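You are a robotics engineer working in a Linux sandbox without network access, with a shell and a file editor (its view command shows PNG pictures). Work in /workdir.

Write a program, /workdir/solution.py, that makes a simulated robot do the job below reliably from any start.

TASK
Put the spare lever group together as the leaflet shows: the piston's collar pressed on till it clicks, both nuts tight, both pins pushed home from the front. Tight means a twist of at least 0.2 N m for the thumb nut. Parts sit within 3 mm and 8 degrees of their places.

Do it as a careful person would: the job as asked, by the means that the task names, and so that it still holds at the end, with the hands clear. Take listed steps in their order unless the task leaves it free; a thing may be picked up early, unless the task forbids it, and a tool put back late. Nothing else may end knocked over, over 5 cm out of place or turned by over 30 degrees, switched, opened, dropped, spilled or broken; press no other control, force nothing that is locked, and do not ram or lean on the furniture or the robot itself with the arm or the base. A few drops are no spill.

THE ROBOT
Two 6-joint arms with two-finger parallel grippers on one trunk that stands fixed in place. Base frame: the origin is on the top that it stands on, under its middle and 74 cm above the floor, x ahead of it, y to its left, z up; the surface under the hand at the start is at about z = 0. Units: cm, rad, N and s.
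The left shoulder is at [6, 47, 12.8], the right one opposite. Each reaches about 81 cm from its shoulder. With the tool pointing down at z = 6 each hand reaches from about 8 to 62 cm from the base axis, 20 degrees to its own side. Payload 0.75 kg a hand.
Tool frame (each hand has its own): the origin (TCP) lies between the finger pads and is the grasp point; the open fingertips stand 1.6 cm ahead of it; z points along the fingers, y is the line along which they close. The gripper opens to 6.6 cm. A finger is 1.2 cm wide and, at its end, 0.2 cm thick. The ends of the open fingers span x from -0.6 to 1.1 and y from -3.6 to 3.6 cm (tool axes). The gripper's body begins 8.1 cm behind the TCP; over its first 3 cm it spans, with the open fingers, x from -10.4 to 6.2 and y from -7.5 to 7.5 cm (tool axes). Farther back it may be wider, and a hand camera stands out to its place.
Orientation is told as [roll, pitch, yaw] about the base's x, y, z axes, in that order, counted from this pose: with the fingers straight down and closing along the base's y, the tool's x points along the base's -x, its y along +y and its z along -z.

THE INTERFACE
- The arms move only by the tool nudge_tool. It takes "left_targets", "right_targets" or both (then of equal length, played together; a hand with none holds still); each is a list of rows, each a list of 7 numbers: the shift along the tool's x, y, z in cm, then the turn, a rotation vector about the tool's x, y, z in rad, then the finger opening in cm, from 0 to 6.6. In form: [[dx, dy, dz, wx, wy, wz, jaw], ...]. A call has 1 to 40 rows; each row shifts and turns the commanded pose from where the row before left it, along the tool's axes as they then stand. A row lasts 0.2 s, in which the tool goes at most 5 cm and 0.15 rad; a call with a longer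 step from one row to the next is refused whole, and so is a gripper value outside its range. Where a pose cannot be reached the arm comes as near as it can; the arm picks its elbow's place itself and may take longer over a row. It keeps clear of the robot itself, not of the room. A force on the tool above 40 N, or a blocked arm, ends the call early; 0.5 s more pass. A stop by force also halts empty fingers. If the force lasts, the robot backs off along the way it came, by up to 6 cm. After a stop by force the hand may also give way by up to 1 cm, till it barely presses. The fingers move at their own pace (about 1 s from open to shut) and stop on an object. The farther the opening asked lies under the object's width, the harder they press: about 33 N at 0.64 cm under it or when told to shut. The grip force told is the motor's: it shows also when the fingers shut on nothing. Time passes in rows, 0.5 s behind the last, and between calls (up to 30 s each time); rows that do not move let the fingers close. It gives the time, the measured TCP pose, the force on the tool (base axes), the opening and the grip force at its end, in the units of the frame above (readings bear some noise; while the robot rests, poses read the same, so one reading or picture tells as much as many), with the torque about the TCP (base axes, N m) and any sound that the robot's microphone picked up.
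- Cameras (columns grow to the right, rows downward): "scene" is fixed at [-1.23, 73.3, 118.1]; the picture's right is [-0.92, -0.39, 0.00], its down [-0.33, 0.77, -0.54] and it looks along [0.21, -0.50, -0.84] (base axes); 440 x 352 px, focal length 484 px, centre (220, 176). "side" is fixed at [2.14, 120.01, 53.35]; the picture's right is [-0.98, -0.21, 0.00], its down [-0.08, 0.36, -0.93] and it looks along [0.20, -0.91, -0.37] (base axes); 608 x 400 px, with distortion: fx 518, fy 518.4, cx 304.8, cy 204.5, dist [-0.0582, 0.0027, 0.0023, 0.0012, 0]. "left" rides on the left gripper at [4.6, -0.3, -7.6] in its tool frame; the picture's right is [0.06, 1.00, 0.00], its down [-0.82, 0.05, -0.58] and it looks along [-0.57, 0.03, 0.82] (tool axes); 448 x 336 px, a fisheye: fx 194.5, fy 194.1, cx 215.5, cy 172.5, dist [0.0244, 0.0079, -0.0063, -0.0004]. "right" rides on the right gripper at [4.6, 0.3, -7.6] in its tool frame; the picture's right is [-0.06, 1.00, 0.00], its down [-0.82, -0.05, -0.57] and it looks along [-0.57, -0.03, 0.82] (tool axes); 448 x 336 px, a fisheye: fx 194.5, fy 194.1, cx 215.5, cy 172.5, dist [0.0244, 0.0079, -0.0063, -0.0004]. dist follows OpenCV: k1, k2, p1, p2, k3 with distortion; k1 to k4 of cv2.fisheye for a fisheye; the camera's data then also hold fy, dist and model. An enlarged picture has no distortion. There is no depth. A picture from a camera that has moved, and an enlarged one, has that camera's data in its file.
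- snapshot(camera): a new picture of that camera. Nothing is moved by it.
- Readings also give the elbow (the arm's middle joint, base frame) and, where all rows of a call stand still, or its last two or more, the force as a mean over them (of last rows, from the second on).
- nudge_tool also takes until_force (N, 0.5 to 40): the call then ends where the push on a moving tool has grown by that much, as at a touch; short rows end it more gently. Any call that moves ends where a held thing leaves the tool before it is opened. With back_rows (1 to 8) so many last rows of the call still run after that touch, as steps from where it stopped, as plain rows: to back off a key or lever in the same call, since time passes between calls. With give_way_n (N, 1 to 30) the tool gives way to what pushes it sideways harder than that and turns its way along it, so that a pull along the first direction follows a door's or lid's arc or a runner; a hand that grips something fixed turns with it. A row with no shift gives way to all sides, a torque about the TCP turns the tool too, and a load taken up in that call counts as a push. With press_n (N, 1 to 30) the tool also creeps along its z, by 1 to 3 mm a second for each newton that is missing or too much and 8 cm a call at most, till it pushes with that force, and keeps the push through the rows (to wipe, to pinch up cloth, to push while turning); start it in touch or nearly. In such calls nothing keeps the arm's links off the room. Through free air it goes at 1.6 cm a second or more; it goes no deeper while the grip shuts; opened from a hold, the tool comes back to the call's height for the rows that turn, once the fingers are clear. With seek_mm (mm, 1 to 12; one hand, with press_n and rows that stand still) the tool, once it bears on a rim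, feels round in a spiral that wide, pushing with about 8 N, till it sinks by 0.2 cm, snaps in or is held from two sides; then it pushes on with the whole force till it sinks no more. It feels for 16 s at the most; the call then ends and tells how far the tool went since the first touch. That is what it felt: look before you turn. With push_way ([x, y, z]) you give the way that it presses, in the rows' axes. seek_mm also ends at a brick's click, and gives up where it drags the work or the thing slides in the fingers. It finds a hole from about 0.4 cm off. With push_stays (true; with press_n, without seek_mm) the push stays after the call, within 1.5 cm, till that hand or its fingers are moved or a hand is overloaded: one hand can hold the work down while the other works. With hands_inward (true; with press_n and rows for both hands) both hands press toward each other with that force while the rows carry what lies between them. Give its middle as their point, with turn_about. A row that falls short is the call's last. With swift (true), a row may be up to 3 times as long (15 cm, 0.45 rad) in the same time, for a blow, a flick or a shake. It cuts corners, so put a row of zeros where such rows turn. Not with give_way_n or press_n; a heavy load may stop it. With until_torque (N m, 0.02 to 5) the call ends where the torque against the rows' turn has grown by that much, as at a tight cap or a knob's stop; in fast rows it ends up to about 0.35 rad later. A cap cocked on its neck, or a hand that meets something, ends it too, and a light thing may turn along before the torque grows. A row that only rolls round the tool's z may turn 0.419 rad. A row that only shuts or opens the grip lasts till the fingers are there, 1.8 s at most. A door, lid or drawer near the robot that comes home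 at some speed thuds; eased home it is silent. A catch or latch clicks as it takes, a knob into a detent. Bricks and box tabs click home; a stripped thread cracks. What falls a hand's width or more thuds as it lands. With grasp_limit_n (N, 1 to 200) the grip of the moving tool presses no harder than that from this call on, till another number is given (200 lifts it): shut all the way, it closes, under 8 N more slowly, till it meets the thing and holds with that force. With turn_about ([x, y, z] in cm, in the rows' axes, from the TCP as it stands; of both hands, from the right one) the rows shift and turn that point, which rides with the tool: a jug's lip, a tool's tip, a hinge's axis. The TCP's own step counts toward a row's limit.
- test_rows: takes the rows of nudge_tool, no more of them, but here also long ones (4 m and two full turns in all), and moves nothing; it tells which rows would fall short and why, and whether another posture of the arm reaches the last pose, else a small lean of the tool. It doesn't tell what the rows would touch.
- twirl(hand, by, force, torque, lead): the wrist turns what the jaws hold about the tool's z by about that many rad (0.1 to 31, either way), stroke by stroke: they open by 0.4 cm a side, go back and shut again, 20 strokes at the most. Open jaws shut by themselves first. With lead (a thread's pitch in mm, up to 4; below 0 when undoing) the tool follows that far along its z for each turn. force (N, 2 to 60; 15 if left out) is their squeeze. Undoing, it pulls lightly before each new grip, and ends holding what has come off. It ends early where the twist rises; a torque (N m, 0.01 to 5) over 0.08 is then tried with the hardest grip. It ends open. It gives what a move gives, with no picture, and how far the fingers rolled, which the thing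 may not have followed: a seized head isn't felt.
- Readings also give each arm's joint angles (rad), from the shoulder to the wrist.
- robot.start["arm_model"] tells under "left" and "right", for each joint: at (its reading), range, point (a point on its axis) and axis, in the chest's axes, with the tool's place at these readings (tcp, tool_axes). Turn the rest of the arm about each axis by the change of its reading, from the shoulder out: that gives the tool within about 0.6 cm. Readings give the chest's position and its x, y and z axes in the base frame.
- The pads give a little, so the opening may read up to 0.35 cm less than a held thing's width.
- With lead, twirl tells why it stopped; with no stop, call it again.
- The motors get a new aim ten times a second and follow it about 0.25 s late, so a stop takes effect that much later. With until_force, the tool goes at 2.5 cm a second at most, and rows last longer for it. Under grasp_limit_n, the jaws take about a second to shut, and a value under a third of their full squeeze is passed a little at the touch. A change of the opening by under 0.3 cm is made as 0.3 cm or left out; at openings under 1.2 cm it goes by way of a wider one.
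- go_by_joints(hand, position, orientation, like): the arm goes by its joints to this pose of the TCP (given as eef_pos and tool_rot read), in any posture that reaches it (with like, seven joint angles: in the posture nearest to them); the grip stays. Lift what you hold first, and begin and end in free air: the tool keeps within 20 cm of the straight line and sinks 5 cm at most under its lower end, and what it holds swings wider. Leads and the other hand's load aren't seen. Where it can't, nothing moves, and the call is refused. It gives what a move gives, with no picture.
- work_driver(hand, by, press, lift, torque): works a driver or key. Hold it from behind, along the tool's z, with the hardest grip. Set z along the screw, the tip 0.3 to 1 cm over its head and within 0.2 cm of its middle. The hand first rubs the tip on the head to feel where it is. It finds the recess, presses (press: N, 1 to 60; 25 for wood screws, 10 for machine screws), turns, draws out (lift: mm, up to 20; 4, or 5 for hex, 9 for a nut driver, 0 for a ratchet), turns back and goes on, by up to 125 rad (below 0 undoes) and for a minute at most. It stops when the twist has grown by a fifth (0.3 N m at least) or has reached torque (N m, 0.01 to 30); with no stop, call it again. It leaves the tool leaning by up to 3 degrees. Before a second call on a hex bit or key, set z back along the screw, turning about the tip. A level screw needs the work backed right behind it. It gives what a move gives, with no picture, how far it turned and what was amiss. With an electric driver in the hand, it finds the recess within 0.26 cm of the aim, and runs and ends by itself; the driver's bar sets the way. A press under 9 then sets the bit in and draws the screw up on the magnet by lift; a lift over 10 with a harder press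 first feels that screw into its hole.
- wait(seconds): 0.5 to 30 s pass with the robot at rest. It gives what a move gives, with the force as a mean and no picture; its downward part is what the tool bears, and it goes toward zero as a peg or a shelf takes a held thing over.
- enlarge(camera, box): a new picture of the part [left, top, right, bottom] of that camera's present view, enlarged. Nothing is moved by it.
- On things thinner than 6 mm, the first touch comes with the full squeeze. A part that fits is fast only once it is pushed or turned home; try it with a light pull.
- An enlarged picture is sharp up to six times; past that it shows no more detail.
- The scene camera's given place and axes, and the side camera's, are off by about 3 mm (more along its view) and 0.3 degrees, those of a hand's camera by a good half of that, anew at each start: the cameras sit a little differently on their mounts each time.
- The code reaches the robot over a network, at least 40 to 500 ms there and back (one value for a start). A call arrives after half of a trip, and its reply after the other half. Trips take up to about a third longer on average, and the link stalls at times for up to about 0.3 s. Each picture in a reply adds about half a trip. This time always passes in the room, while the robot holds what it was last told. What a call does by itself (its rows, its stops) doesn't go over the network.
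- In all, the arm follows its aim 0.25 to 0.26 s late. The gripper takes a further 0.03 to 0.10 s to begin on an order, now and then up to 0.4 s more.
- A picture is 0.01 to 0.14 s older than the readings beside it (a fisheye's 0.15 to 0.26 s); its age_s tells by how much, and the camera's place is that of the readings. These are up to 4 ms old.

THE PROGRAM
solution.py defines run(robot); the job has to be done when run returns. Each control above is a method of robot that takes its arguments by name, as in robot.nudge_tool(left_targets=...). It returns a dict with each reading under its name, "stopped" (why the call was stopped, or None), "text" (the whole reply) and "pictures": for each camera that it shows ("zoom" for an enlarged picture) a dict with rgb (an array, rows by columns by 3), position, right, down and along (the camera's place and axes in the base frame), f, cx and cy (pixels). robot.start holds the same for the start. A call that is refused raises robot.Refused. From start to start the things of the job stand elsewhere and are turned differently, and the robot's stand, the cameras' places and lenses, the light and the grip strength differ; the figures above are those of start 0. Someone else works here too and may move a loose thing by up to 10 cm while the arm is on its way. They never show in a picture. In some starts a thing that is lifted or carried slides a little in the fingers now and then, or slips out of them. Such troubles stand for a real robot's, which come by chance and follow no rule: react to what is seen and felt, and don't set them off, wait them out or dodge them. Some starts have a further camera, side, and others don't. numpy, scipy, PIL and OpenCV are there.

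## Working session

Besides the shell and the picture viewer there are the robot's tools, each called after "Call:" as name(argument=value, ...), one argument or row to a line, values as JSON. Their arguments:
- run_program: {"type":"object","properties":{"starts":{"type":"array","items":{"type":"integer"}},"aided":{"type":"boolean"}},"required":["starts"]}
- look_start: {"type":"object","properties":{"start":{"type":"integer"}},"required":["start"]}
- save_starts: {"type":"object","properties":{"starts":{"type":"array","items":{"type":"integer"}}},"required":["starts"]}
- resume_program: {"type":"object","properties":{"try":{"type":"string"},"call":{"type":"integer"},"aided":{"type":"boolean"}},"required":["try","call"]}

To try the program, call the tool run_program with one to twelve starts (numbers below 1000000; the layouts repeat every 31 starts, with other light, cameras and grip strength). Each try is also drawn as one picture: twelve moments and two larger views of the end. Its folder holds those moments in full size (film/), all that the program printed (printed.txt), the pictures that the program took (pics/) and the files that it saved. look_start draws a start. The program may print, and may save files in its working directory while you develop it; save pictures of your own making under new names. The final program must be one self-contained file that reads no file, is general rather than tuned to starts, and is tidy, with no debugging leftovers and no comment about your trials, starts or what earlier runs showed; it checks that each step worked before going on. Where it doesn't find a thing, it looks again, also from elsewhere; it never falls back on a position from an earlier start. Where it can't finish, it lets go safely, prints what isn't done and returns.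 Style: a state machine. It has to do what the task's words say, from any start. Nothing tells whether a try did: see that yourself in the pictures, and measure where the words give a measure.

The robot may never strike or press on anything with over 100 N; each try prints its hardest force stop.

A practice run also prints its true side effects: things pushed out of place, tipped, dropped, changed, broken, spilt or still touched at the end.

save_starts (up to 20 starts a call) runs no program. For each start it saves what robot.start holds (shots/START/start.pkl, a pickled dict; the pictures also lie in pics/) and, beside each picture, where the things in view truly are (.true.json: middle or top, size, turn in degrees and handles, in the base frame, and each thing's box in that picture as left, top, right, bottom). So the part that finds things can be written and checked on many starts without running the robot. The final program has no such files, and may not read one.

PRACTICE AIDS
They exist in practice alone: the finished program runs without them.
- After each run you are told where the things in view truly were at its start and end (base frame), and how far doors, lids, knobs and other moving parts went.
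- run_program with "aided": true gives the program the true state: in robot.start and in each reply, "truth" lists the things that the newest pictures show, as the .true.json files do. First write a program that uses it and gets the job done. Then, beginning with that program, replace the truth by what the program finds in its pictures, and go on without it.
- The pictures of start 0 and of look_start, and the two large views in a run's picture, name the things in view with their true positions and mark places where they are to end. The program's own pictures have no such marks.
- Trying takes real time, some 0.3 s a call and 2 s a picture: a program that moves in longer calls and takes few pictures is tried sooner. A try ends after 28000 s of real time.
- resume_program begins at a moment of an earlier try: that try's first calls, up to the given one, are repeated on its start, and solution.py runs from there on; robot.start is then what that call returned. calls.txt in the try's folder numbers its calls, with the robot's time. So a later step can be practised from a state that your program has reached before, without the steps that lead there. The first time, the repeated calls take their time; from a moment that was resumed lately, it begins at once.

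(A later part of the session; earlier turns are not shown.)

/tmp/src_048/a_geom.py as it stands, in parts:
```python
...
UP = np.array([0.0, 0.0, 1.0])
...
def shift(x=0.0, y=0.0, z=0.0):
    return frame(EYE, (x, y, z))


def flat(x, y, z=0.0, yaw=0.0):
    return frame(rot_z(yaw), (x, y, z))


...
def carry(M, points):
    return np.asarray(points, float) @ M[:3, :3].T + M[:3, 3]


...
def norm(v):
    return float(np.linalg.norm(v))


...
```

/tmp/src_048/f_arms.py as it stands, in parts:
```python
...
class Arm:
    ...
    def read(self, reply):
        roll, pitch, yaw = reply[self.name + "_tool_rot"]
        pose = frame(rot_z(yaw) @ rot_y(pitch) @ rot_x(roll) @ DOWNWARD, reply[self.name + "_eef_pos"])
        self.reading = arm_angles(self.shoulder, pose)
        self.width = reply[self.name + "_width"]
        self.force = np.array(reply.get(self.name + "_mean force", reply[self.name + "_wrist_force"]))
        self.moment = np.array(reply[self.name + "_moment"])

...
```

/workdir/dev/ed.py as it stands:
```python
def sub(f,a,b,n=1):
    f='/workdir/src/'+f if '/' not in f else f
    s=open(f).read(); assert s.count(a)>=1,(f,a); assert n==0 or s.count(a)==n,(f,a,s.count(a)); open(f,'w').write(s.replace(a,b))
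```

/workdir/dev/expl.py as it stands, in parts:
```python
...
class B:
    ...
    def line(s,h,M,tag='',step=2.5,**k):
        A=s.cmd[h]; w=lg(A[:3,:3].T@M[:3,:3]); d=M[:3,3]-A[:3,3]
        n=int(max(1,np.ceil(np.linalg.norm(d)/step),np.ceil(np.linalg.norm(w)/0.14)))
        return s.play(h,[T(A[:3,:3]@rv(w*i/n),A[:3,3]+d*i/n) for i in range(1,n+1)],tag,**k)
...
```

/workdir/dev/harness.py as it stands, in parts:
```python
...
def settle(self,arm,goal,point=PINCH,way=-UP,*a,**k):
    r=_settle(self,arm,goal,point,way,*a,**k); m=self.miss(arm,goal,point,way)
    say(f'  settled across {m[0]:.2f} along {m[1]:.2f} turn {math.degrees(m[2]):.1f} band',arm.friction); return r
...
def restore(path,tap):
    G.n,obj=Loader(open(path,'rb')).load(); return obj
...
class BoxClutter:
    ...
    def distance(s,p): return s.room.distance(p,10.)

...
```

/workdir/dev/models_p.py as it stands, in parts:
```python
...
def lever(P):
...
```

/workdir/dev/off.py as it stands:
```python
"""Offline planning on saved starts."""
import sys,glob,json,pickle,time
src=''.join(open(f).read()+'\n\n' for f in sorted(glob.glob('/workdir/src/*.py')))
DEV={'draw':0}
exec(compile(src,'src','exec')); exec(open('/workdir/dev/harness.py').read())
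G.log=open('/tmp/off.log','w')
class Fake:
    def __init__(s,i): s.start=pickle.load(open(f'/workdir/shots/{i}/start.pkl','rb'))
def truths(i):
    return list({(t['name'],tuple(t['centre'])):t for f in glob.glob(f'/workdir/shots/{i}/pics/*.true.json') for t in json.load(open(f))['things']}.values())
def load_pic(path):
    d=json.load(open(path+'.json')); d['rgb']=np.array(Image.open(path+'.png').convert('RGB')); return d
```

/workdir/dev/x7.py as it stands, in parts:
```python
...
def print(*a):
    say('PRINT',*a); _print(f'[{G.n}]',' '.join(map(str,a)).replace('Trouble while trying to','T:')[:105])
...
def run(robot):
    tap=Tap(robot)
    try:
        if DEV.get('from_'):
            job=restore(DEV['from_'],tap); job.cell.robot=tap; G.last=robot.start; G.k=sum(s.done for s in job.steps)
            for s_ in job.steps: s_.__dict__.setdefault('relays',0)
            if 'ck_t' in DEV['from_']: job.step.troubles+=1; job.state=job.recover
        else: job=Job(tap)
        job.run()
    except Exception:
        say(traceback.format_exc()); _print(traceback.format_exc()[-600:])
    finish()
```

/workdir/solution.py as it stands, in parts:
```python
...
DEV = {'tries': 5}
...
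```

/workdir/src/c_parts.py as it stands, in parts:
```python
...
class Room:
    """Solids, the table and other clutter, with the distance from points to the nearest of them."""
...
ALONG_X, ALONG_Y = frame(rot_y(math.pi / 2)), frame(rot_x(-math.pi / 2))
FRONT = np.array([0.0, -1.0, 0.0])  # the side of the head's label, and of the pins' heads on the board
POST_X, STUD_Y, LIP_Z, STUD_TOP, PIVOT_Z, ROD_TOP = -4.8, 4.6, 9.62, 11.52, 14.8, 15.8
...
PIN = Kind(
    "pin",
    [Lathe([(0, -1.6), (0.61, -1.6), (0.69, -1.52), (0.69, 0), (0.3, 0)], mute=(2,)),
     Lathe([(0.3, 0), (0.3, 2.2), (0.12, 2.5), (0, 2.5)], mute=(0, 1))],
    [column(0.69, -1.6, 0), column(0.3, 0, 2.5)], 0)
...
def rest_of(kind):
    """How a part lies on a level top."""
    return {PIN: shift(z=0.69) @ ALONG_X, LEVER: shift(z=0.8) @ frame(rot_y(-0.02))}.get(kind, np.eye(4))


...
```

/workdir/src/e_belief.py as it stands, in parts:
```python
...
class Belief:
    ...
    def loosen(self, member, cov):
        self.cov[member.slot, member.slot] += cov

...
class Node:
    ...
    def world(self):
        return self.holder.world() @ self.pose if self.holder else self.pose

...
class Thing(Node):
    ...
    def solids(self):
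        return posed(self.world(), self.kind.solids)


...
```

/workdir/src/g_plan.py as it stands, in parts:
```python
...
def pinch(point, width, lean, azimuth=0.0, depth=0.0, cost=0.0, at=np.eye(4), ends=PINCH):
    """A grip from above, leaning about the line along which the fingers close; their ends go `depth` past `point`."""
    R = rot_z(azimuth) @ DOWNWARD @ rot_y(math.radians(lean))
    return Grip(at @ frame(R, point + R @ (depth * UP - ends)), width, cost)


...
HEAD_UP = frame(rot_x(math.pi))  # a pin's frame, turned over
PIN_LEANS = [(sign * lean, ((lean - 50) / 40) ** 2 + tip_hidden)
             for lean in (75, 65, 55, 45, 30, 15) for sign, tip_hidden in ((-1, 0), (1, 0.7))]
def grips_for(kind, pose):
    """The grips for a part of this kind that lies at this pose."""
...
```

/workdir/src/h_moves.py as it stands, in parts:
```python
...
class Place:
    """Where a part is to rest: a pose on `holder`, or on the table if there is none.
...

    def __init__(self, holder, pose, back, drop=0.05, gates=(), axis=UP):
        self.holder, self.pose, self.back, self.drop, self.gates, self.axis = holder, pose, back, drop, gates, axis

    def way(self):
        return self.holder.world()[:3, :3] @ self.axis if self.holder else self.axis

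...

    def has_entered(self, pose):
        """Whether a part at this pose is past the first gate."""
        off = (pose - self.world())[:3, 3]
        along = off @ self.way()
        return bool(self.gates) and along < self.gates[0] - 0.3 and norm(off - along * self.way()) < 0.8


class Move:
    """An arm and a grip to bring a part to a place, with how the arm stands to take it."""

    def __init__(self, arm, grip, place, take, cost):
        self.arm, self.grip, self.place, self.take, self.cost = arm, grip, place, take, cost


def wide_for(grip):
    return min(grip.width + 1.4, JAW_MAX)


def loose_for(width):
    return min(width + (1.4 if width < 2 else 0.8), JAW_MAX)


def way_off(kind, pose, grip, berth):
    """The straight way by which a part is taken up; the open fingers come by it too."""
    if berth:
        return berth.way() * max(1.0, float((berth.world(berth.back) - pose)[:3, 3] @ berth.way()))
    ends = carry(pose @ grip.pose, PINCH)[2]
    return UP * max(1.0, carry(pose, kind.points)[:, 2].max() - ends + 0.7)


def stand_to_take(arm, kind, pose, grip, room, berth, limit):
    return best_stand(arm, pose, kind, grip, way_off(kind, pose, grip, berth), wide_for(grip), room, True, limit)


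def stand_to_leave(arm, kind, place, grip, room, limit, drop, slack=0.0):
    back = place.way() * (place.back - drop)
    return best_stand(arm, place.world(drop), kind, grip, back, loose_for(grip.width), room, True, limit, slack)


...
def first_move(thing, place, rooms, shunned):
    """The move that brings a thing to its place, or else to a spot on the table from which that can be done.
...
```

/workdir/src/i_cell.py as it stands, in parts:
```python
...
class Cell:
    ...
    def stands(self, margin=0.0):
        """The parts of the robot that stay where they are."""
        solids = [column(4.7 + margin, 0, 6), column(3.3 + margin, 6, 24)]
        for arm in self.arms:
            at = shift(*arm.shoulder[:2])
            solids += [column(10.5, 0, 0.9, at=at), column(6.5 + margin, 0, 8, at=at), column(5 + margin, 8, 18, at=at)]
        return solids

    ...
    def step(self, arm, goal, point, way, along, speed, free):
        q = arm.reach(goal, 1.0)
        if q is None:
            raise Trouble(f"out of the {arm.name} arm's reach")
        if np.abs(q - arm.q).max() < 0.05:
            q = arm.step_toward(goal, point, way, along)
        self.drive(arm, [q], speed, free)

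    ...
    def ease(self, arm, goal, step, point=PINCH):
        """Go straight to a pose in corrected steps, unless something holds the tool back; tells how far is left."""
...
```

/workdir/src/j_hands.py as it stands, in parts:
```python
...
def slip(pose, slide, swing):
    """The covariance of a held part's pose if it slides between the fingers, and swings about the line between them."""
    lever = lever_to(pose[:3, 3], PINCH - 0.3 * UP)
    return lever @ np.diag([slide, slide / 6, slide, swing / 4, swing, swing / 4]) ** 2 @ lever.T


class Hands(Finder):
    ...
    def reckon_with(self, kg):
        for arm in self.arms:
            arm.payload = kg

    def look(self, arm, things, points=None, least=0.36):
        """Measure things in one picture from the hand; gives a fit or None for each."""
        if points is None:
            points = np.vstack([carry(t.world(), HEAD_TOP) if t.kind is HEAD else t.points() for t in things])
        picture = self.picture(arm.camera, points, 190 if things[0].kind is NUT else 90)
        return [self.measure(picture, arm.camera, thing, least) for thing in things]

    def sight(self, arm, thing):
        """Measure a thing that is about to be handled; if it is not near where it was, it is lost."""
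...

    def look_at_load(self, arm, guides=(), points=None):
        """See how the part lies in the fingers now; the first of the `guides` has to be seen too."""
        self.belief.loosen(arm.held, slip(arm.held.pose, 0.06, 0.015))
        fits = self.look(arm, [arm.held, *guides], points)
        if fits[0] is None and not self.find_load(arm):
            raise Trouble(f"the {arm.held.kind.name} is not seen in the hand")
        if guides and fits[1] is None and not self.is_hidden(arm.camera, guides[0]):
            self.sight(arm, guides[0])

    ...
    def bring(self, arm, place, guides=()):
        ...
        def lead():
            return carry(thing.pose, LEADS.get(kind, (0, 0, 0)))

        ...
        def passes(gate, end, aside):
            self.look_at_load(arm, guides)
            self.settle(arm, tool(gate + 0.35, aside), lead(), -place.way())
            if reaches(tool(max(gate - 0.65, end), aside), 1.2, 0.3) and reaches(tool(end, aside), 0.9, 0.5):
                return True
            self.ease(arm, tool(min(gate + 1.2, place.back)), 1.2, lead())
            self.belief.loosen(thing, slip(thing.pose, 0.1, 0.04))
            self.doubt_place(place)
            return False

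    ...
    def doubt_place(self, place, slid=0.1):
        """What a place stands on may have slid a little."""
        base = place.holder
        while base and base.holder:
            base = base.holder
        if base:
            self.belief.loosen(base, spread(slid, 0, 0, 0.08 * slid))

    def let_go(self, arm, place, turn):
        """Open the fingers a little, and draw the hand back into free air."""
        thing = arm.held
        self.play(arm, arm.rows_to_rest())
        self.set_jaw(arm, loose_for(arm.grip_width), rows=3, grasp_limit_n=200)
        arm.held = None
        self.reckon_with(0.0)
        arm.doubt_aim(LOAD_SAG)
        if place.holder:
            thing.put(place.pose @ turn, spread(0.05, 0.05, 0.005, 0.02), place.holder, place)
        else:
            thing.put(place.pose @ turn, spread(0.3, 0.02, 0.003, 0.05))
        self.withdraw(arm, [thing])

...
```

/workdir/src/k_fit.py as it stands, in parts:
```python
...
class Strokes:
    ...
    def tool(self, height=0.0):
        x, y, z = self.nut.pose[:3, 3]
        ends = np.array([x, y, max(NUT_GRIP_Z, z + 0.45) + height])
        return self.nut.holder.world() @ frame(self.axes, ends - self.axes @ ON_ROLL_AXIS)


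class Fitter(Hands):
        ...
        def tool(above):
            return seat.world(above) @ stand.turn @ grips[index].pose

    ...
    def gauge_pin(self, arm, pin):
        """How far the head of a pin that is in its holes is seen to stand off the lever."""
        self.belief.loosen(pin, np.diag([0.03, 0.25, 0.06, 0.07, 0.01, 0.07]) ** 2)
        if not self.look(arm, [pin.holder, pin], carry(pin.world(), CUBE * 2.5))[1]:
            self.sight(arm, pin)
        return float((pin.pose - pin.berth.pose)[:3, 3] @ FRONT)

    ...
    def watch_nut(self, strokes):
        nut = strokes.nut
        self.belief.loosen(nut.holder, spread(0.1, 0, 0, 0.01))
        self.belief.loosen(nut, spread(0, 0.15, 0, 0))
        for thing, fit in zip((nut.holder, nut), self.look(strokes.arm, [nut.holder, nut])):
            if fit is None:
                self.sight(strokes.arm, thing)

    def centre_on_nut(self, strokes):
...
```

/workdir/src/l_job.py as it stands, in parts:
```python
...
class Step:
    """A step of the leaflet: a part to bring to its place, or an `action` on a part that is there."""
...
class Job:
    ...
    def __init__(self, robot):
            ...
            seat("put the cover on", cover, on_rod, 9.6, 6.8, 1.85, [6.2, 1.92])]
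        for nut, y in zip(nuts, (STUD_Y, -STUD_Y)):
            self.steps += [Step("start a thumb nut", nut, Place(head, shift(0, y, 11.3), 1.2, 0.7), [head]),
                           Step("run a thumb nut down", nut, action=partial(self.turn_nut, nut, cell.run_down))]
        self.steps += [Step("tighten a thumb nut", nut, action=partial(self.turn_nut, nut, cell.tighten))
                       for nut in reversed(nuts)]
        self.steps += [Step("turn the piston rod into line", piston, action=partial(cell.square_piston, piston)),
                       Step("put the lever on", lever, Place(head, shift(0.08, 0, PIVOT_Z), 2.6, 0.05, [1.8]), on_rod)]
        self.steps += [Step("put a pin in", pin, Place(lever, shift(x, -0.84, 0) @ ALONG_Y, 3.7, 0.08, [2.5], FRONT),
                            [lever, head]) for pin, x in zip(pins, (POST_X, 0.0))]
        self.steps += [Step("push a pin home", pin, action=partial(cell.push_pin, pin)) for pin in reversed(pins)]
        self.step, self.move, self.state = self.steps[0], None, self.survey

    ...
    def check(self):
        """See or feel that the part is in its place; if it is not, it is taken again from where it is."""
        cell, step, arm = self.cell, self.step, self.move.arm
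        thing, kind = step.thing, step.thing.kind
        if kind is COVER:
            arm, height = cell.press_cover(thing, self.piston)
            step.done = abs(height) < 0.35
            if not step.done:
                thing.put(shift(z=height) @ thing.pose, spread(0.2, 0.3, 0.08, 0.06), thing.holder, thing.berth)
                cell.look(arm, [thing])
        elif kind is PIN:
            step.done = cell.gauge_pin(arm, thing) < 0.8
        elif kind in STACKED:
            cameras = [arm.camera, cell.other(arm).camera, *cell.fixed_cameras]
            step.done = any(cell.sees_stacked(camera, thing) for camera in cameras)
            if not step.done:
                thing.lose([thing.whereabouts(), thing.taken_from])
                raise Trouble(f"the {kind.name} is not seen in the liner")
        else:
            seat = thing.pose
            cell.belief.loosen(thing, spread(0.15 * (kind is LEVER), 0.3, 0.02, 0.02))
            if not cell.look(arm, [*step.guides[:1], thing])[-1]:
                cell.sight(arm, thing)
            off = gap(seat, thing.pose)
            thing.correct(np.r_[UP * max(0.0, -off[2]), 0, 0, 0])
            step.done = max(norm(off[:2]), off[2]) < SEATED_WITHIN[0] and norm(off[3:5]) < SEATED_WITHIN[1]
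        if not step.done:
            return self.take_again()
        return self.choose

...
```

```bash
cd /workdir; awk '$1>=660' runs/058_start151/log.txt | grep -av "settled\|    . nudge\|ease(\|-> \|park(\|travel(\|check_table\|retreat(\|check_load" | cut -c1-180 | tail -60; sed -n '/^def pinch/,$p' src/g_plan.py
```

```text
 714 1223.7   . nudge l 3 {'grasp_limit_n': 200} pos [21.35 12.97  8.1 ] F [-0.3 -1.   2.6] M [0.18 0.01 0.01] w 3.53 0.0  
 714 1223.7   withdraw(left,_)
 715 1225.5  STATE search | put a pin in | real 1013 cpu 84
 715 1225.5  search()
 716 1227.6   . nudge l 3  pos [21.42 13.12 11.72] F [ 0.2 -1.6  0.4] M [ 0.04 -0.05  0.  ] w 6.6 0.1  
 717 1229.2   . nudge r 3  pos [ 26.24 -47.94  29.77] F [0.1 1.1 1.1] M [ 0.07  0.14 -0.02] w 6.6 0.0  
 717 1229.2   search_with(left)
 718 1229.2    seen_at_haunt(left,pin)
 719 1229.2       see pin REJECTED score 0.01 n 122 chi 0.5 off [-0.15  0.02  0.03] [ 0.   0.2 -0.3] sd 0.23 err [-7.13  1.34 -0.02] tilt 90.0/90 yaw -56.8/47.0 cpu 0.1
 720 1229.2       see pin REJECTED score 0.01 n 96 chi 18.1 off [0.18 2.75 3.28] [ 0.3 -1.   0.9] sd 1.01 err [-7.13  1.34 -0.02] tilt 90.0/90 yaw -56.8/47.0 cpu 0.3
 720 1229.2    spot(left,pin,_)
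 720 1229.2   search_with(right)
 721 1229.2    seen_at_haunt(right,pin)
 721 1229.2    spot(right,pin,_)
 721 1229.2   search_with(scene)
 722 1229.2    seen_at_haunt(scene,pin)
 723 1229.2       see pin REJECTED score 0.03 n 86 chi 2.1 off [-0.15 -0.21  0.12] [-0.1 -0.8 -0.8] sd 0.25 err [-7.13  1.34 -0.02] tilt 90.0/90 yaw -56.8/47.0 cpu 0.1
 724 1229.2       see pin REJECTED score 0.04 n 84 chi 1.6 off [ 0.75  0.31 -0.32] [0.1 3.8 3.6] sd 1.01 err [-7.13  1.34 -0.02] tilt 90.0/90 yaw -56.8/47.0 cpu 0.1
 724 1229.2    spot(scene,pin,_)
 725 1229.2    spot(scene,pin,_,parts board)
 725 1229.2        rate scene pin [ 39.95 -33.47] 0.05 edges 0.12
 725 1229.2        rate scene pin [ 16.35 -33.77] 0.04 edges 0.10
 725 1229.2        rate scene pin [ 16.26 -26.57] 0.04 edges 0.10
 725 1229.2        rate scene pin [ 16.09 -13.37] 0.04 edges 0.11
 725 1229.2        rate scene pin [ 16.15 -18.57] 0.04 edges 0.13
 725 1229.2        rate scene pin [ 20.89 -13.31] 0.06 edges 0.17
 725 1229.2   search_with(side)
 726 1229.2    seen_at_haunt(side,pin)
 727 1229.2       see pin REJECTED score 0.00 n 135 chi 0.3 off [ 0.09 -0.05  0.05] [0.  0.1 0. ] sd 0.24 err [-7.13  1.34 -0.02] tilt 90.0/90 yaw -56.8/47.0 cpu 0.1
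 728 1229.2       see pin REJECTED score 0.00 n 135 chi 0.5 off [ 0.57  0.01 -0.01] [0.1 1.6 1. ] sd 1.01 err [-7.13  1.34 -0.02] tilt 90.0/90 yaw -56.8/47.0 cpu 0.2
 728 1229.2    spot(side,pin,_)
 729 1229.2        rate side pin [28.22 11.82] 0.50 edges 0.46
 729 1229.2        rate side pin [27.65 12.51] 0.12 edges 0.27
 729 1229.2       see pin OK score 0.46 n 131 chi 1.9 off [0.01 0.11 0.02] [0.2 0.  0.6] sd 5.00 err [ 0.27 -0.16 -0.01] tilt 90.0/90 yaw 136.8/47.0 cpu 0.0
 729 1229.2  STATE fetch | put a pin in | real 1024 cpu 87
 729 1229.2  STATE make_room | put a pin in | real 1042 cpu 101
 729 1229.2  TRACE make_room
 729 1229.2  CHECKPOINT t729 729
 729 1229.2  PRINT Trouble while trying to put a pin in: no grip for the pin
 729 1229.2  STATE recover | put a pin in | real 1042 cpu 101
 729 1229.2  STATE fetch | put a pin in | real 1042 cpu 101
 729 1229.2  STATE make_room | put a pin in | real 1059 cpu 114
 729 1229.2  TRACE make_room
 729 1229.2  CHECKPOINT t729 729
 729 1229.2  PRINT Trouble while trying to put a pin in: no grip for the pin
 729 1229.2  STATE recover | put a pin in | real 1059 cpu 114
 729 1229.2  STATE fetch | put a pin in | real 1059 cpu 114
 729 1229.2  STATE make_room | put a pin in | real 1078 cpu 128
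 729 1229.2  TRACE make_room
 729 1229.2  CHECKPOINT t729 729
 729 1229.2  PRINT Trouble while trying to put a pin in: no grip for the pin
 729 1229.2  STATE recover | put a pin in | real 1078 cpu 128
 729 1229.2  STATE fetch | put a pin in | real 1078 cpu 128
 729 1229.2  STATE make_room | put a pin in | real 1097 cpu 142
 729 1229.2  TRACE make_room
 729 1229.2  PRINT Trouble while trying to put a pin in: no grip for the pin
 729 1229.2  STATE recover | put a pin in | real 1097 cpu 142
 729 1229.2  STATE give_up | put a pin in | real 1097 cpu 142
 729 1229.2  STATE finish | put a pin in | real 1097 cpu 142
 732 1276.3  PRINT Not done: put a pin in; put a pin in; push a pin home; push a pin home
def pinch(point, width, lean, azimuth=0.0, depth=0.0, cost=0.0, at=np.eye(4), ends=PINCH):
    """A grip from above, leaning about the line along which the fingers close; their ends go `depth` past `point`."""
    R = rot_z(azimuth) @ DOWNWARD @ rot_y(math.radians(lean))
    return Grip(at @ frame(R, point + R @ (depth * UP - ends)), width, cost)


def poke(z, width, lean, cost, at=np.eye(4)):
    """A pose of the fingers in which the lower corners of their ends bear on a face at height z."""
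    return pinch((0, 0, z), width, lean, cost=cost, at=at, ends=PINCH - (0.45 * np.clip(lean / 10, -1, 1), 0, 0))


ON_ROLL_AXIS = PINCH * (0, 0, 1)
USUAL_LEANS = (0, 8, -8, 16, -16, 24, -24, 32, -32, -40)
HEAD_UP = frame(rot_x(math.pi))  # a pin's frame, turned over
PIN_LEANS = [(sign * lean, ((lean - 50) / 40) ** 2 + tip_hidden)
             for lean in (75, 65, 55, 45, 30, 15) for sign, tip_hidden in ((-1, 0), (1, 0.7))]


def grips_for(kind, pose):
    """The grips for a part of this kind that lies at this pose."""
    def upright(z, width, leans=USUAL_LEANS, x=0.0, y=0.0, cost=0.0, depth=0.0, **more):
        return [pinch((x, y, z + (0 if depth else 0.45 * abs(math.sin(math.radians(lean))))), width, lean, depth=depth,
                      cost=cost + (lean / 30) ** 2, **more) for lean in leans]

    if kind in TIPPED and not stands_up(pose):
        heights, width, depth = ((3.4,), 5.43, 0.9) if kind is LINER else ((4.3, 7.5), 1.6, 0.6)
        return [pinch((0, 0, z), width, sign * lean, math.pi / 2, depth, ((lean - 45) / 50) ** 2 + z - heights[0])
                for z in heights for lean in range(30, 121, 10) for sign in (1, -1)]
    if kind is LINER:
        return upright(6.25, 6.0, depth=1.1)
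    if kind is PISTON:
        return upright(11.45, 0.8) + [g for a in range(12) for g in upright(9.6, 1.6, azimuth=a * math.pi / 12, cost=0.6)]
    if kind in (SEAL, SPACER):
        return upright(0.25, 2 * kind.high[0])
    if kind is COLLAR:
        return upright(0.7, 2.7)
    if kind is NUT:
        return upright(0.6, 2.6, ends=ON_ROLL_AXIS)
    if kind is COVER:
        return [g for y in np.arange(-3.5, 3.6, 0.5) for g in upright(
            0.25, 5.8, range(-45, 36, 5), y=y, azimuth=math.pi / 2, cost=(y / 2) ** 2)]
    if kind is LEVER:
        return [g for a in (0, math.pi) for g in upright(-0.3, 1.68, x=1.7, azimuth=a)]
    return [pinch((0, 0, 0.95), 1.38, lean, depth=0.35, cost=cost, at=HEAD_UP) for lean, cost in PIN_LEANS]


def turns_of(kind, count=24):
    """The turns about its z that leave a part as it is."""
    return [flat(0, 0, 0, a) for a in np.linspace(0, 2 * math.pi, kind.symmetry or count, endpoint=False)]


# ---------------------------------------------------------------- postures and ways

FINGER_ROOM = np.tile(np.minimum(0.25 * (PINCH[2] - FINGER_SKIN[:, 2]), 1.2) + 0.1, 2)
LINK_RADIUS, FREE_AIR, TRAVEL_HEIGHTS = 4.5, 1.8, (17.5, 20.5, 24.0, 28.5)
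NO_LOAD = np.zeros((0, 3))
BETWEEN_FINGERS = PINCH - np.outer(np.arange(0, 8, 1.5), UP)


def posture_cost(arm, q):
    """Low for postures far from the arm's limits, above all from a straight elbow, with the forearm little rolled."""
    near = np.r_[np.minimum(q - JOINT_LOW, JOINT_HIGH - q) / (0.3, 0.2, 0.3, 0.3, 0.3, 0.4),
                 (SHOULDER_LIFTS - arm.burden(q)) / 12]
    straight = max(0.0, 1.0 + ELBOW_SET - q[2])
    return float((np.maximum(1 - near, 0) ** 2).sum() + 14 * straight ** 2 + 0.03 * q[5] ** 2 + 0.2 * q[3] ** 2)


def link_clearance(arm, links, room):
    away = np.linalg.norm(links[:, :2] - arm.shoulder[:2], axis=1) > 18
    return room.distance(links[away], 10.0).min() - LINK_RADIUS if away.any() else 5.0


def elbow_room(arm, q, width, room, own=None):
    """The least share of the room that each part of the hand would like; `own` is the thing between the fingers."""
    fingers, palm, links = arm.outline_at(q, width)
    shares = [(room.distance(fingers, 2.0) / FINGER_ROOM).min(), room.distance(palm, 3.0).min() / 2.5,
              link_clearance(arm, links, room) / 2.5]
    return min(shares + ([own.distance(palm, 1.5).min() / 1.0] if own else []))


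def clearance(arm, q, width, room, load):
    fingers, palm, links = arm.outline_at(q, width)
    points = np.vstack([fingers[::3], palm, carry(arm.pose_at(q), np.vstack([load, BETWEEN_FINGERS]))])
    return min(room.distance(points).min(), link_clearance(arm, links, room) + 1.0)


def leaned_into_reach(arm, tool, pivot, bend=0.62):
    """The posture for a pose, with the hand leaning about `pivot` if it has to, to reach it or to keep the elbow's `bend`."""
    axis = unit(np.cross(pivot - arm.shoulder, UP)) * np.sign(norm((pivot - arm.shoulder)[:2]) - 32)
    for lean in np.radians(np.arange(0, 39, 1.5)):
        q = arm.reach(shift(*pivot) @ frame(rot(axis * lean)) @ shift(*-pivot) @ tool)
        if q is not None and q[2] > ELBOW_SET + bend:
            return q
    return None


def way_out(arm, tool, back, width, room, load=NO_LOAD, rise=0.0):
    """Postures from a pose out into free air: straight by `back`, then up by `rise` at least. None if there is no way."""
    way = [arm.reach(shift(*back * t) @ tool, 0.8) for t in np.linspace(0, 1, int(norm(back) / 1.5) + 2)]
    if any(q is None for q in way):
        return None
    tool = shift(*back) @ tool
    hanging = carry(tool, np.vstack([load, PINCH]))
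    pivot = np.r_[carry(tool, PINCH)[:2], hanging[:, 2].min()]
    for height in np.arange(1.5, 26, 1.5):
        q = leaned_into_reach(arm, shift(z=height) @ tool, pivot + UP * height)
        if q is None or elbow_room(arm, q, width, room) < 0.15:
            return None
        way.append(q)
        if height >= rise and clearance(arm, q, width, room, load) >= FREE_AIR:
            return way
    return None


class Stand:
    """How an arm stands to hold a part at some pose: the part's turn, the way out from there, and the cost."""

    def __init__(self, turn, way, cost):
        self.turn, self.way, self.cost = turn, way, cost


def best_stand(arm, pose, kind, grip, back, width, room, loaded, limit=9.0, slack=0.0):
    """The best way to hold a part of this kind at `pose` with this grip, or None."""
    options = []
    for turn in turns_of(kind):
        q, drawn_back = (arm.reach(shift(*back * t) @ pose @ turn @ grip.pose, slack) for t in (0, 1))
        if q is not None and drawn_back is not None:
            options.append((max(posture_cost(arm, q), posture_cost(arm, drawn_back)), q, turn))
    own = Room(posed(pose, kind.solids), table=False)
    load = carry(inv(grip.pose), kind.points) if loaded else NO_LOAD
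    options.sort(key=lambda o: o[0])
    rated = []
    for _ in range(6):
        while options and options[0][0] < min([limit] + [r[0] for r in rated]):
            cost, q, turn = options.pop(0)
            share = elbow_room(arm, q, width, room, own)
            if share > 0.15:
                rated.append((cost + 4 * max(0.0, 1 - share) ** 2 + 20 * max(0.0, 0.27 - share), turn))
        rated.sort(key=lambda r: r[0])
        if not rated or rated[0][0] >= limit:
            break
        cost, turn = rated.pop(0)
        way = way_out(arm, pose @ turn @ grip.pose, back, width, room, load)
        if way and any(way_up(arm, way[-1], width, room, load, height, 1.8) for height in TRAVEL_HEIGHTS[1:3]):
            return Stand(turn, way, cost)
    return None


def lowest(arm, q, load):
    return carry(arm.pose_at(q), np.vstack([load, PINCH]))[:, 2].min()


def lifted(arm, q, load, height):
    """The posture with the hand straight above, leaning if it has to, and all that hangs above `height`."""
    tool, rise = arm.pose_at(q), height - lowest(arm, q, load)
    above = leaned_into_reach(arm, shift(z=rise) @ tool, carry(tool, PINCH) + UP * rise) if rise > 0 else q
    return swung_up(arm, q, load, height) if above is None or np.abs(above - q).max() > 1.0 else above


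def swung_up(arm, q, load, height):
    """The posture with the arm swung up about the shoulder till all that hangs is above `height`."""
    q = q.copy()
    while lowest(arm, q, load) < height and q[1] > JOINT_LOW[1] + 0.3:
        q[1] -= 0.03
        q[4] = min(q[4] + 0.03, max(q[4], JOINT_HIGH[4] - 0.05))
        if q[1] + q[2] > 2.2:
            q[2] -= 0.03
            q[4] = min(q[4] + 0.03, JOINT_HIGH[4] - 0.05)
    return q


def free_way(arm, postures, width, room, load, margin):
    """Whether straight lines in joint space through these postures keep clear by `margin`, or less near the ends."""
    ends = [(arm.pose_at(q)[:3, 3], clearance(arm, q, width, room, load) - 0.4) for q in (postures[0], postures[-1])]
    slack = max(0.3, arm.excess(postures[0]), arm.excess(postures[-1]))
    for a, b in zip(postures, postures[1:]):
        count = int(np.abs((b - a) * (55, 55, 40, 20, 20, 12)).max() / 2.0) + 1
        for t in np.arange(1, count + 1) / count:
            q = a + (b - a) * t
            wanted = min([margin] + [spare + 0.2 * norm(arm.pose_at(q)[:3, 3] - end) for end, spare in ends])
            if arm.excess(q) > slack + 0.01 or clearance(arm, q, width, room, load) < wanted:
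                return False
    return True


def way_up(arm, q, width, room, load, height, margin):
    """Postures from `q` in free air up to a height, by a step aside if something overhangs. None if there is no way."""
    def climbs():
        yield [lifted(arm, q, load, height)]
        yield [swung_up(arm, q, load, height)]
        for distance, angle in itertools.product((3, 6, 10), np.arange(8) * math.pi / 4):
            aside = arm.reach(shift(*rot_z(angle)[:, 0] * distance + UP * 1.5) @ arm.pose_at(q))
            if aside is not None:
                yield [aside, lifted(arm, aside, load, height)]

    for stops in climbs():
        if (arm.excess(stops[-1]) <= max(0.3, arm.excess(q)) and clearance(arm, stops[-1], width, room, load) > margin
                and free_way(arm, [q, *stops], width, room, load, margin)):
            return stops
    return None


def route(arm, goal, width, room, load):
    """The postures up and over the top of what stands on the table, and those down to `goal`; None if there is no way."""
    start = arm.q
    if norm(arm.pose_at(start)[:3, 3] - arm.pose_at(goal)[:3, 3]) < 7 and free_way(arm, [start, goal], width, room, load, 3.0):
        return [], [goal]
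    for margin, height in itertools.product((3.0, 1.5), TRAVEL_HEIGHTS):
        up = way_up(arm, start, width, room, load, height, margin)
        down = up and way_up(arm, goal, width, room, load, height, margin)
        for pull in (0, 0.3, 0.6) if down else ():
            drawn = [np.clip(swung_up(arm, q + (0, -pull, pull, 0, 0, 0), load, height), JOINT_LOW, JOINT_HIGH)
                     for q in (up[-1], down[-1]) if pull]
            if free_way(arm, [up[-1], *drawn, down[-1]], width, room, load, margin):
                return [*up, *drawn, down[-1]], [*down[:-1], goal]
    return None
```

```bash
cd /workdir; awk '$1>=640 && $1<=714' runs/058_start151/log.txt | grep -a "STATE\|PLAN\|PRINT\|see pin" | cut -c1-180 | tail -24; cat > /tmp/t151.py <<'E'
exec(open('/workdir/dev/off.py').read())
job=restore('/workdir/runs/058_start151/ck_t729.pkl',None)
cell=job.cell; step=job.step; thing=step.thing
print(thing.world().round(2)); cell.reckon_with(thing.kind.kg)
rooms=cell.rooms(thing)
for arm,room in rooms.items():
    for (lean,c),grip in zip(PIN_LEANS,grips_for(PIN,thing.world())):
        t=stand_to_take(arm,PIN,thing.world(),grip,room,None,30)
        l=stand_to_leave(arm,PIN,step.place,grip,room,30,step.place.drop)
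        print(arm.name,lean,'%.2f'%grip.cost,'take',t and round(t.cost,2),'leave',l and round(l.cost,2))
E
python3 /tmp/t151.py
```

```text
 646 1095.3  PLAN right cost 1.12 grip 0.64 home
 646 1095.3  STATE fit | put the lever on | real 930 cpu 73
 662 1126.4  STATE check | put the lever on | real 954 cpu 74
 663 1126.4  STATE fetch | put a pin in | real 955 cpu 75
 669 1143.5      see pin OK score 0.83 n 25 chi 0.1 off [-0.03 -0.01  0.02] [ 0.1 -0.   0. ] sd 0.12 err [ 0.24  0.01 -0.  ] tilt 89.9/91 yaw -89.0/-88.0 cpu 0.1
 671 1146.2      see pin OK score 0.57 n 164 chi 6.8 off [-0.02  0.    0.16] [-0.3 -1.3  1.1] sd 0.12 err [ 0.36 -0.07 -0.02] tilt 89.6/91 yaw -89.3/-88.0 cpu 0.1
 682 1160.0      see pin OK score 0.57 n 71 chi 1.0 off [-0.03 -0.    0.08] [-0.5 -0.6  0.6] sd 0.16 err [ 0.34 -0.09 -0.12] tilt 89.8/91 yaw 134.4/-89.0 cpu 0.1
 685 1163.2      see pin OK score 0.59 n 96 chi 0.2 off [-0.    0.01  0.04] [-0.8 -0.1  0.1] sd 0.13 err [ 0.39 -0.14 -0.07] tilt 88.4/92 yaw 134.3/-88.0 cpu 0.0
 689 1167.5      see pin OK score 0.50 n 114 chi 0.6 off [ 0.01  0.04 -0.05] [-2.3  0.2 -0.1] sd 0.13 err [ 0.4   0.02 -0.07] tilt 87.0/92 yaw 137.7/-87.0 cpu 0.1
 692 1171.6     see pin OK score 0.47 n 259 chi 0.6 off [-0.01 -0.01 -0.02] [-0.8  0.2 -0.2] sd 0.09 err [ 0.25  0.02 -0.07] tilt 86.2/92 yaw 138.2/-88.0 cpu 0.2
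 692 1171.6  PLAN right cost 7.74 grip 1.09 RELAY
 692 1171.6  STATE fit | put a pin in | real 986 cpu 82
 697 1183.7     see pin OK score 0.45 n 251 chi 6.2 off [ 0.   -0.1   0.05] [ 2.6  0.2 -0.4] sd 0.07 err [ 0.54  0.36 -0.17] tilt 92.0/87 yaw -60.6/44.0 cpu 0.2
 704 1196.4     see pin OK score 0.45 n 128 chi 12.6 off [-0.88 -0.28  0.33] [-0.5  2.5 -2.1] sd 0.35 err [ 0.37  0.34 -0.02] tilt 90.0/90 yaw -56.8/-134.0 cpu 0.2
 704 1196.4  STATE fetch | put a pin in | real 1001 cpu 83
 712 1221.6      see pin REJECTED score 0.01 n 180 chi 0.2 off [-0.04  0.03  0.04] [-0.1  0.2 -0.2] sd 0.19 err [-7.13  1.34 -0.02] tilt 90.0/90 yaw -56.8/47.0 cpu 0.1
 713 1221.6      see pin REJECTED score 0.01 n 145 chi 10.1 off [-2.29  1.34  1.71] [-0.1  3.  -2.5] sd 1.02 err [-7.13  1.34 -0.02] tilt 90.0/90 yaw -56.8/47.0 cpu 0.2
 713 1221.6  PRINT Trouble while trying to put a pin in: the pin is not where it was
 713 1221.6  STATE recover | put a pin in | real 1012 cpu 84
[[ 0.   -0.68 -0.73 28.4 ]
 [-0.   -0.73  0.68 11.73]
 [-1.   -0.   -0.    0.69]
 [ 0.    0.    0.    1.  ]]
left -75 0.39 take None leave 0.19
left 75 1.09 take None leave 0.59
left -65 0.14 take None leave 0.17
left 65 0.84 take None leave 0.02
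left -55 0.02 take None leave 0.16
left 55 0.72 take None leave 0.06
left -45 0.02 take None leave 0.2
left 45 0.72 take None leave 0.17
left -30 0.25 take None leave 0.38
left 30 0.95 take None leave 0.35
left -15 0.77 take None leave 0.6
left 15 1.47 take None leave 0.58
right -75 0.39 take None leave None
right 75 1.09 take None leave None
right -65 0.14 take None leave None
right 65 0.84 take None leave None
right -55 0.02 take None leave None
right 55 0.72 take None leave None
right -45 0.02 take None leave None
right 45 0.72 take None leave None
right -30 0.25 take None leave None
right 30 0.95 take None leave None
right -15 0.77 take None leave None
right 15 1.47 take None leave None
```

```bash
cd /workdir; python3 - <<'E'
exec(open('dev/ed.py').read())
sub('g_plan.py', """    return [pinch((0, 0, 0.95), 1.38, lean, depth=0.35, cost=cost, at=HEAD_UP) for lean, cost in PIN_LEANS]
""", """    from_the_tip = [(sign * lean, 1 + lean / 90) for lean in range(90, 151, 12) for sign in (1, -1) if pose[2, 3] < 2]
    return [pinch((0, 0, 0.95), 1.38, lean, depth=0.35, cost=cost, at=HEAD_UP) for lean, cost in PIN_LEANS + from_the_tip]
""")
E
cat > /tmp/t151.py <<'E'
exec(open('/workdir/dev/off.py').read())
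job=restore('/workdir/runs/058_start151/ck_t729.pkl',None)
cell=job.cell; step=job.step; thing=step.thing
cell.reckon_with(thing.kind.kg)
rooms=cell.rooms(thing)
t0=time.time(); m=first_move(thing,step.place,rooms,[]); print(m and (m.arm.name,m.cost,m.grip.cost,m.place.pose[:3,3]),time.time()-t0)
rng=np.random.default_rng(0); n=old=new=0
room=next(iter(rooms.values()))
while n<150:
    pose=flat(rng.uniform(8,45),rng.uniform(-25,30),0,rng.uniform(-3.14,3.14))@rest_of(PIN)
    if Room(cell.stands()+cell.solids([thing]),table=False).distance(carry(pose,PIN.points)).min()<1.5: continue
    n+=1; gs=grips_for(PIN,pose)
    a=any(stand_to_take(arm,PIN,pose,g,r,None,6) for arm,r in rooms.items() for g in gs[:12])
    b=a or any(stand_to_take(arm,PIN,pose,g,r,None,6) for arm,r in rooms.items() for g in gs[12:])
    old+=not a; new+=not b
    if not b: print('none',pose[:2,3],pose[:2,2])
print(n,old,new)
E
python3 /tmp/t151.py
```

```text
('left', 2.9337742446770543, 2.2666666666666666, array([18.  , 12.5 ,  0.69])) 7.7715370655059814
none [43.49 -4.68] [0.95 0.32]
none [ 8.37 -4.92] [-0.88 -0.48]
none [10.2  -4.06] [ 0.9  -0.43]
none [10.67  2.5 ] [0.04 1.  ]
none [12.17 -2.62] [-1. -0.]
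none [44.04  2.7 ] [-0.02  1.  ]
none [41.81  1.19] [-0.65  0.76]
none [10.73  1.19] [ 0.9  -0.43]
none [38.41  7.17] [ 0.99 -0.15]
none [11.98 -0.14] [ 0.79 -0.61]
none [ 44.66 -10.44] [-0.48  0.87]
none [44.38 21.04] [-0.18  0.98]
none [14.29  6.75] [0.97 0.22]
none [42.65 -3.68] [-0.51 -0.86]
none [8.45 1.57] [-0.41 -0.91]
none [41.3  -0.37] [ 0.83 -0.55]
none [42.29 -2.06] [ 0.75 -0.66]
none [12.4  -1.52] [0.71 0.7 ]
none [42.81 -5.65] [ 0.91 -0.42]
150 43 19
```

```bash
cd /workdir; python3 - <<'E'
exec(open('dev/ed.py').read())
sub('h_moves.py', """    def has_entered(self, pose):
        \"\"\"Whether a part at this pose is past the first gate.\"\"\"
        off = (pose - self.world())[:3, 3]
        along = off @ self.way()
        return bool(self.gates) and along < self.gates[0] - 0.3 and norm(off - along * self.way()) < 0.8
""", """    def has_entered(self, pose):
        \"\"\"Whether a part at this pose is past the first gate.\"\"\"
        off = (pose - self.world())[:3, 3]
        along = off @ self.way()
        return bool(self.gates) and along < self.gates[0] - 0.3 and norm(off - along * self.way()) < 0.8

    def bends(self):
        \"\"\"The distances between which the way in steps aside.\"\"\"
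        return ()


class PinHole(Place):
    \"\"\"A pin's place in the lever. If the lever `slides`, the pin's tip takes it along to where the holes are in line.\"\"\"

    TIP_IN, IN_LINE = 2.18, -0.04

    def __init__(self, lever, x, slides):
        super().__init__(lever, shift(x, -0.84, 0) @ ALONG_Y, 3.7, 0.08, [2.5], FRONT)
        self.slides = slides

    def slid(self):
        return self.holder.pose[0, 3] - self.IN_LINE if self.slides else 0.0

    def world(self, distance=0.0):
        return shift(*-self.holder.world()[:3, 0] * self.slid() * (distance < self.TIP_IN)) @ super().world(distance)

    def bends(self):
        return (self.TIP_IN, self.TIP_IN - 0.01) if self.slid() > 0.25 else ()
""")
sub('h_moves.py', """    def __init__(self, holder, pose, back, drop=0.05, gates=(), axis=UP):
""", """    slides = False

    def __init__(self, holder, pose, back, drop=0.05, gates=(), axis=UP):
""")
sub('j_hands.py', """            self.settle(arm, tool(gate + 0.35, aside), lead(), -place.way())
""", """            self.settle(arm, tool(gate + 0.35, aside), lead(), -place.way())
            for distance in place.bends():
                self.ease(arm, tool(distance, aside), 0.7, lead())
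""")
sub('j_hands.py', """        \"\"\"What a place stands on may have slid a little.\"\"\"
        base = place.holder
""", """        \"\"\"What a place stands on may have slid a little.\"\"\"
        base = place.holder
        if place.slides:
            self.belief.loosen(base, np.diag([0.12 + 0.5 * abs(place.slid()), 0, 0, 0, 0, 0]) ** 2)
""")
sub('j_hands.py', """    def look_at_load(self, arm, guides=(), points=None):
""", """    def sight_all(self, arm, things):
        for thing, fit in zip(things, self.look(arm, things)):
            if fit is None:
                self.sight(arm, thing)

    def look_at_load(self, arm, guides=(), points=None):
""")
sub('k_fit.py', """        for thing, fit in zip((nut.holder, nut), self.look(strokes.arm, [nut.holder, nut])):
            if fit is None:
                self.sight(strokes.arm, thing)
""", """        self.sight_all(strokes.arm, [nut.holder, nut])
""")
sub('l_job.py', """        self.steps += [Step("put a pin in", pin, Place(lever, shift(x, -0.84, 0) @ ALONG_Y, 3.7, 0.08, [2.5], FRONT),
                            [lever, head]) for pin, x in zip(pins, (POST_X, 0.0))]
""", """        self.steps += [Step("put a pin in", pin, PinHole(lever, x, slides=x == POST_X), [lever, head])
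                       for pin, x in zip(pins, (POST_X, 0.0))]
""")
sub('l_job.py', """            step.done = cell.gauge_pin(arm, thing) < 0.8
""", """            cell.doubt_place(step.place)
            cell.sight_all(arm, step.guides[::-1])
            step.done = cell.gauge_pin(arm, thing) < 0.8 and step.place.slid() < 0.55
""")
E
grep -n "def loosen" -A14 src/e_belief.py; grep -n "def restore" -A16 dev/harness.py; grep -n "look_at_load(arm, .*, .*)\|points=None" src/*.py
```

```text
34:    def loosen(self, member, cov):
35-        self.cov[member.slot, member.slot] += cov
36-
37-    def expect(self, camera, thing, size):
38-        """The thing's pose in the camera's axes, the covariance of that, and its slopes by the filter's state."""
39-        C, M = camera.world(), thing.world()
40-        slopes = in_axes(C[:3, :3].T) @ (thing.slopes(M[:3, 3]) - camera.slopes(M[:3, 3]))
41-        guess = inv(C) @ M
42-        wobble = lever_to(guess[:3, 3], np.zeros(3))
43-        noise = wobble @ spread(0.015, 0.015, 0.001, 0.001) @ wobble.T + np.diag([0.02] * 3 + [0.025 / size] * 3) ** 2
44-        return guess, slopes @ self.cov @ slopes.T + noise, slopes
45-
46-    def learn(self, expected, fit):
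47-        """Take in a fit that was made with the expected pose and its covariance as the prior."""
48-        guess, cov, slopes = expected
105:def restore(path,tap):
106-    G.n,obj=Loader(open(path,'rb')).load(); return obj
107-def addat(cell,k,pose,cov,holder=None):
108-    t=cell.add(k); t.put(pose,cov,holder); return t
109-def aided_things(cell,truths):
110-    out={}
111-    for t in truths:
112-        k=NAMES.get(t['name'])
113-        if k and not any(norm(carry(x.world(),CENTRE[k])-t['centre'])<1 for x in out.get(k,[])):
114-            cov=spread(0.15,0.02,0.003,0.02 if k.symmetry else 0.001) if k is not PIN else spread(.1,.1,.02,.02)
115-            out.setdefault(k,[]).append(addat(cell,k,true_pose(t),cov))
116-    if BOARD not in out: out[BOARD]=[addat(cell,BOARD,out[COVER][0].pose@inv(ON_BOARD[0][1]),spread(.2,.02,.003,.02))]
117-    return out
118-class BoxClutter:
119-    def __init__(s,truths):
120-        S=[]
121-        for t in truths:
src/i_cell.py:152:    def picture(self, camera, points=None, least=90):
src/i_cell.py:166:    def view(self, camera, points=None):
src/j_hands.py:25:    def look(self, arm, things, points=None, least=0.36):
src/j_hands.py:49:    def look_at_load(self, arm, guides=(), points=None):
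```

```bash
cd /workdir; python3 - <<'E'
exec(open('dev/ed.py').read())
sub('j_hands.py', """        base = place.holder
        if place.slides:
            self.belief.loosen(base, np.diag([0.12 + 0.5 * abs(place.slid()), 0, 0, 0, 0, 0]) ** 2)
""", """        base = place.holder
""")
sub('j_hands.py', """    def let_go(self, arm, place, turn):
""", """    def doubt_after_push(self, place):
        self.doubt_place(place)
        if place.slides:
            self.belief.loosen(place.holder, np.diag([0.2 + 0.5 * abs(place.slid()), 0, 0, 0, 0, 0]) ** 2)

    def let_go(self, arm, place, turn):
""")
sub('j_hands.py', """            self.belief.loosen(thing, slip(thing.pose, 0.1, 0.04))
            self.doubt_place(place)
""", """            self.belief.loosen(thing, slip(thing.pose, 0.1, 0.04))
            self.doubt_after_push(place)
""")
sub('l_job.py', """            cell.doubt_place(step.place)
""", """            cell.doubt_after_push(step.place)
""")
sub('j_hands.py', "def look_at_load(self, arm, guides=(), points=None):", "def look_at_load(self, arm, guides=()):")
sub('j_hands.py', "fits = self.look(arm, [arm.held, *guides], points)", "fits = self.look(arm, [arm.held, *guides])")
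s=open('dev/x7.py').read()
if 'PinHole' not in s:
    s=s.replace("""            if 'ck_t' in DEV['from_']""","""            for s_ in job.steps:
                if s_.thing.kind is PIN and s_.place and not isinstance(s_.place,PinHole): s_.place.__class__=PinHole; s_.place.slides=s_.place.pose[0,3]<-1
            if DEV.get('hook'): exec(DEV['hook'])
            if 'ck_t' in DEV['from_']""")
    open('dev/x7.py','w').write(s)
E
cat dev/build.py; python3 dev/build.py x7.py tries=5 from_="'/workdir/runs/058_start130/ck_17.pkl'" hook="'job.step.done=False; job.state=job.check'"
```

```text
"""python3 dev/build.py [experiment.py] [KEY=value ...]: builds solution.py; with no arguments the clean one."""
import sys,glob
src=''.join(open(f).read().rstrip('\n')+'\n\n\n' for f in sorted(glob.glob('/workdir/src/*.py'))).rstrip('\n')+'\n'
args=sys.argv[1:]
if args:
    opts={a.split('=')[0]:eval(a.split('=',1)[1]) for a in args if '=' in a}
    src+='\nDEV = '+repr(opts)+'\n'+open('/workdir/dev/harness.py').read()
    for a in args:
        if a.endswith('.py'): src+='\n'+open('/workdir/dev/'+a).read()
open('/workdir/solution.py','w').write(src)
compile(src,'solution.py','exec'); print(len(src.splitlines()),'lines')
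2968 lines
```

Call:
resume_program(
  try="058_start130",
  call=768,
  aided=true,
)

```text
start 130: the program ran to its end; ended at 1446 s after 139 calls; force stops 0; side effects: none; picture: runs/059_start130/film.png
truly, at the start (base frame, cm): spare group head middle [23.3, -0.9, 7.9], turned -154.0 degrees; cylinder liner middle [38.3, 18.1, 3.2], turned 11.0 degrees; piston middle [42.7, 27.5, 6.4], turned -118.0 degrees; piston seal middle [15.1, 18.6, 0.4], turned 135.0 degrees; piston seal middle [41.1, -0.8, 0.4], turned 45.0 degrees; spacer ring middle [25.9, 31.8, 0.4], turned 49.0 degrees; cylinder cover middle [22.0, -18.7, 2.3], turned -96.0 degrees; hand lever middle [32.8, -26.4, 3.9], turned -96.0 degrees; cross pin middle [23.9, -28.4, 3.4], turned -96.0 degrees; cross pin middle [23.4, -33.4, 3.4], turned -96.0 degrees; piston collar middle [25.2, 15.9, 0.8], turned -120.0 degrees; thumb nut middle [14.2, -26.9, 1.6], turned -96.0 degrees; thumb nut middle [13.6, -32.9, 1.6], turned -96.0 degrees; crank nut middle [36.6, 48.4, 16.3], turned -90.0 degrees; mill crank middle [36.6, 44.2, 16.3], turned -90.0 degrees; mill hopper middle [36.6, 48.4, 11.5], turned -90.0 degrees
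truly, at the end (base frame, cm): spare group head middle [23.3, -0.9, 7.9], turned -154.0 degrees; cylinder liner middle [26.9, 0.8, 6.4], turned -141.0 degrees; piston middle [26.9, 0.8, 9.4], turned -153.0 degrees; piston seal middle [26.9, 0.8, 4.2], turned -148.0 degrees; piston seal middle [26.9, 0.8, 5.8], turned 15.0 degrees; spacer ring middle [26.9, 0.8, 5.0], turned -120.0 degrees; cylinder cover middle [26.9, 0.8, 10.1], turned -155.0 degrees; hand lever middle [22.1, -1.7, 14.8], turned -153.0 degrees; cross pin middle [31.1, 3.3, 14.8], turned -152.0 degrees; cross pin middle [26.7, 1.1, 14.8], turned -148.0 degrees; piston collar middle [26.9, 0.8, 7.1], turned -63.0 degrees; thumb nut middle [25.0, 5.0, 11.4], turned -134.0 degrees; thumb nut middle [28.9, -3.3, 11.4], turned 170.0 degrees; crank nut middle [36.6, 48.4, 16.3], turned -90.0 degrees; mill crank middle [36.6, 44.2, 16.3], turned -90.0 degrees; mill hopper middle [36.6, 48.4, 11.5], turned -90.0 degrees
[770] The pin is not in its place; taking it again.
[846] T: put a pin in: no way to lift the pin
[907] The lever group is put together.
calls 907 t 1446.0 real 776 cpu 17
```

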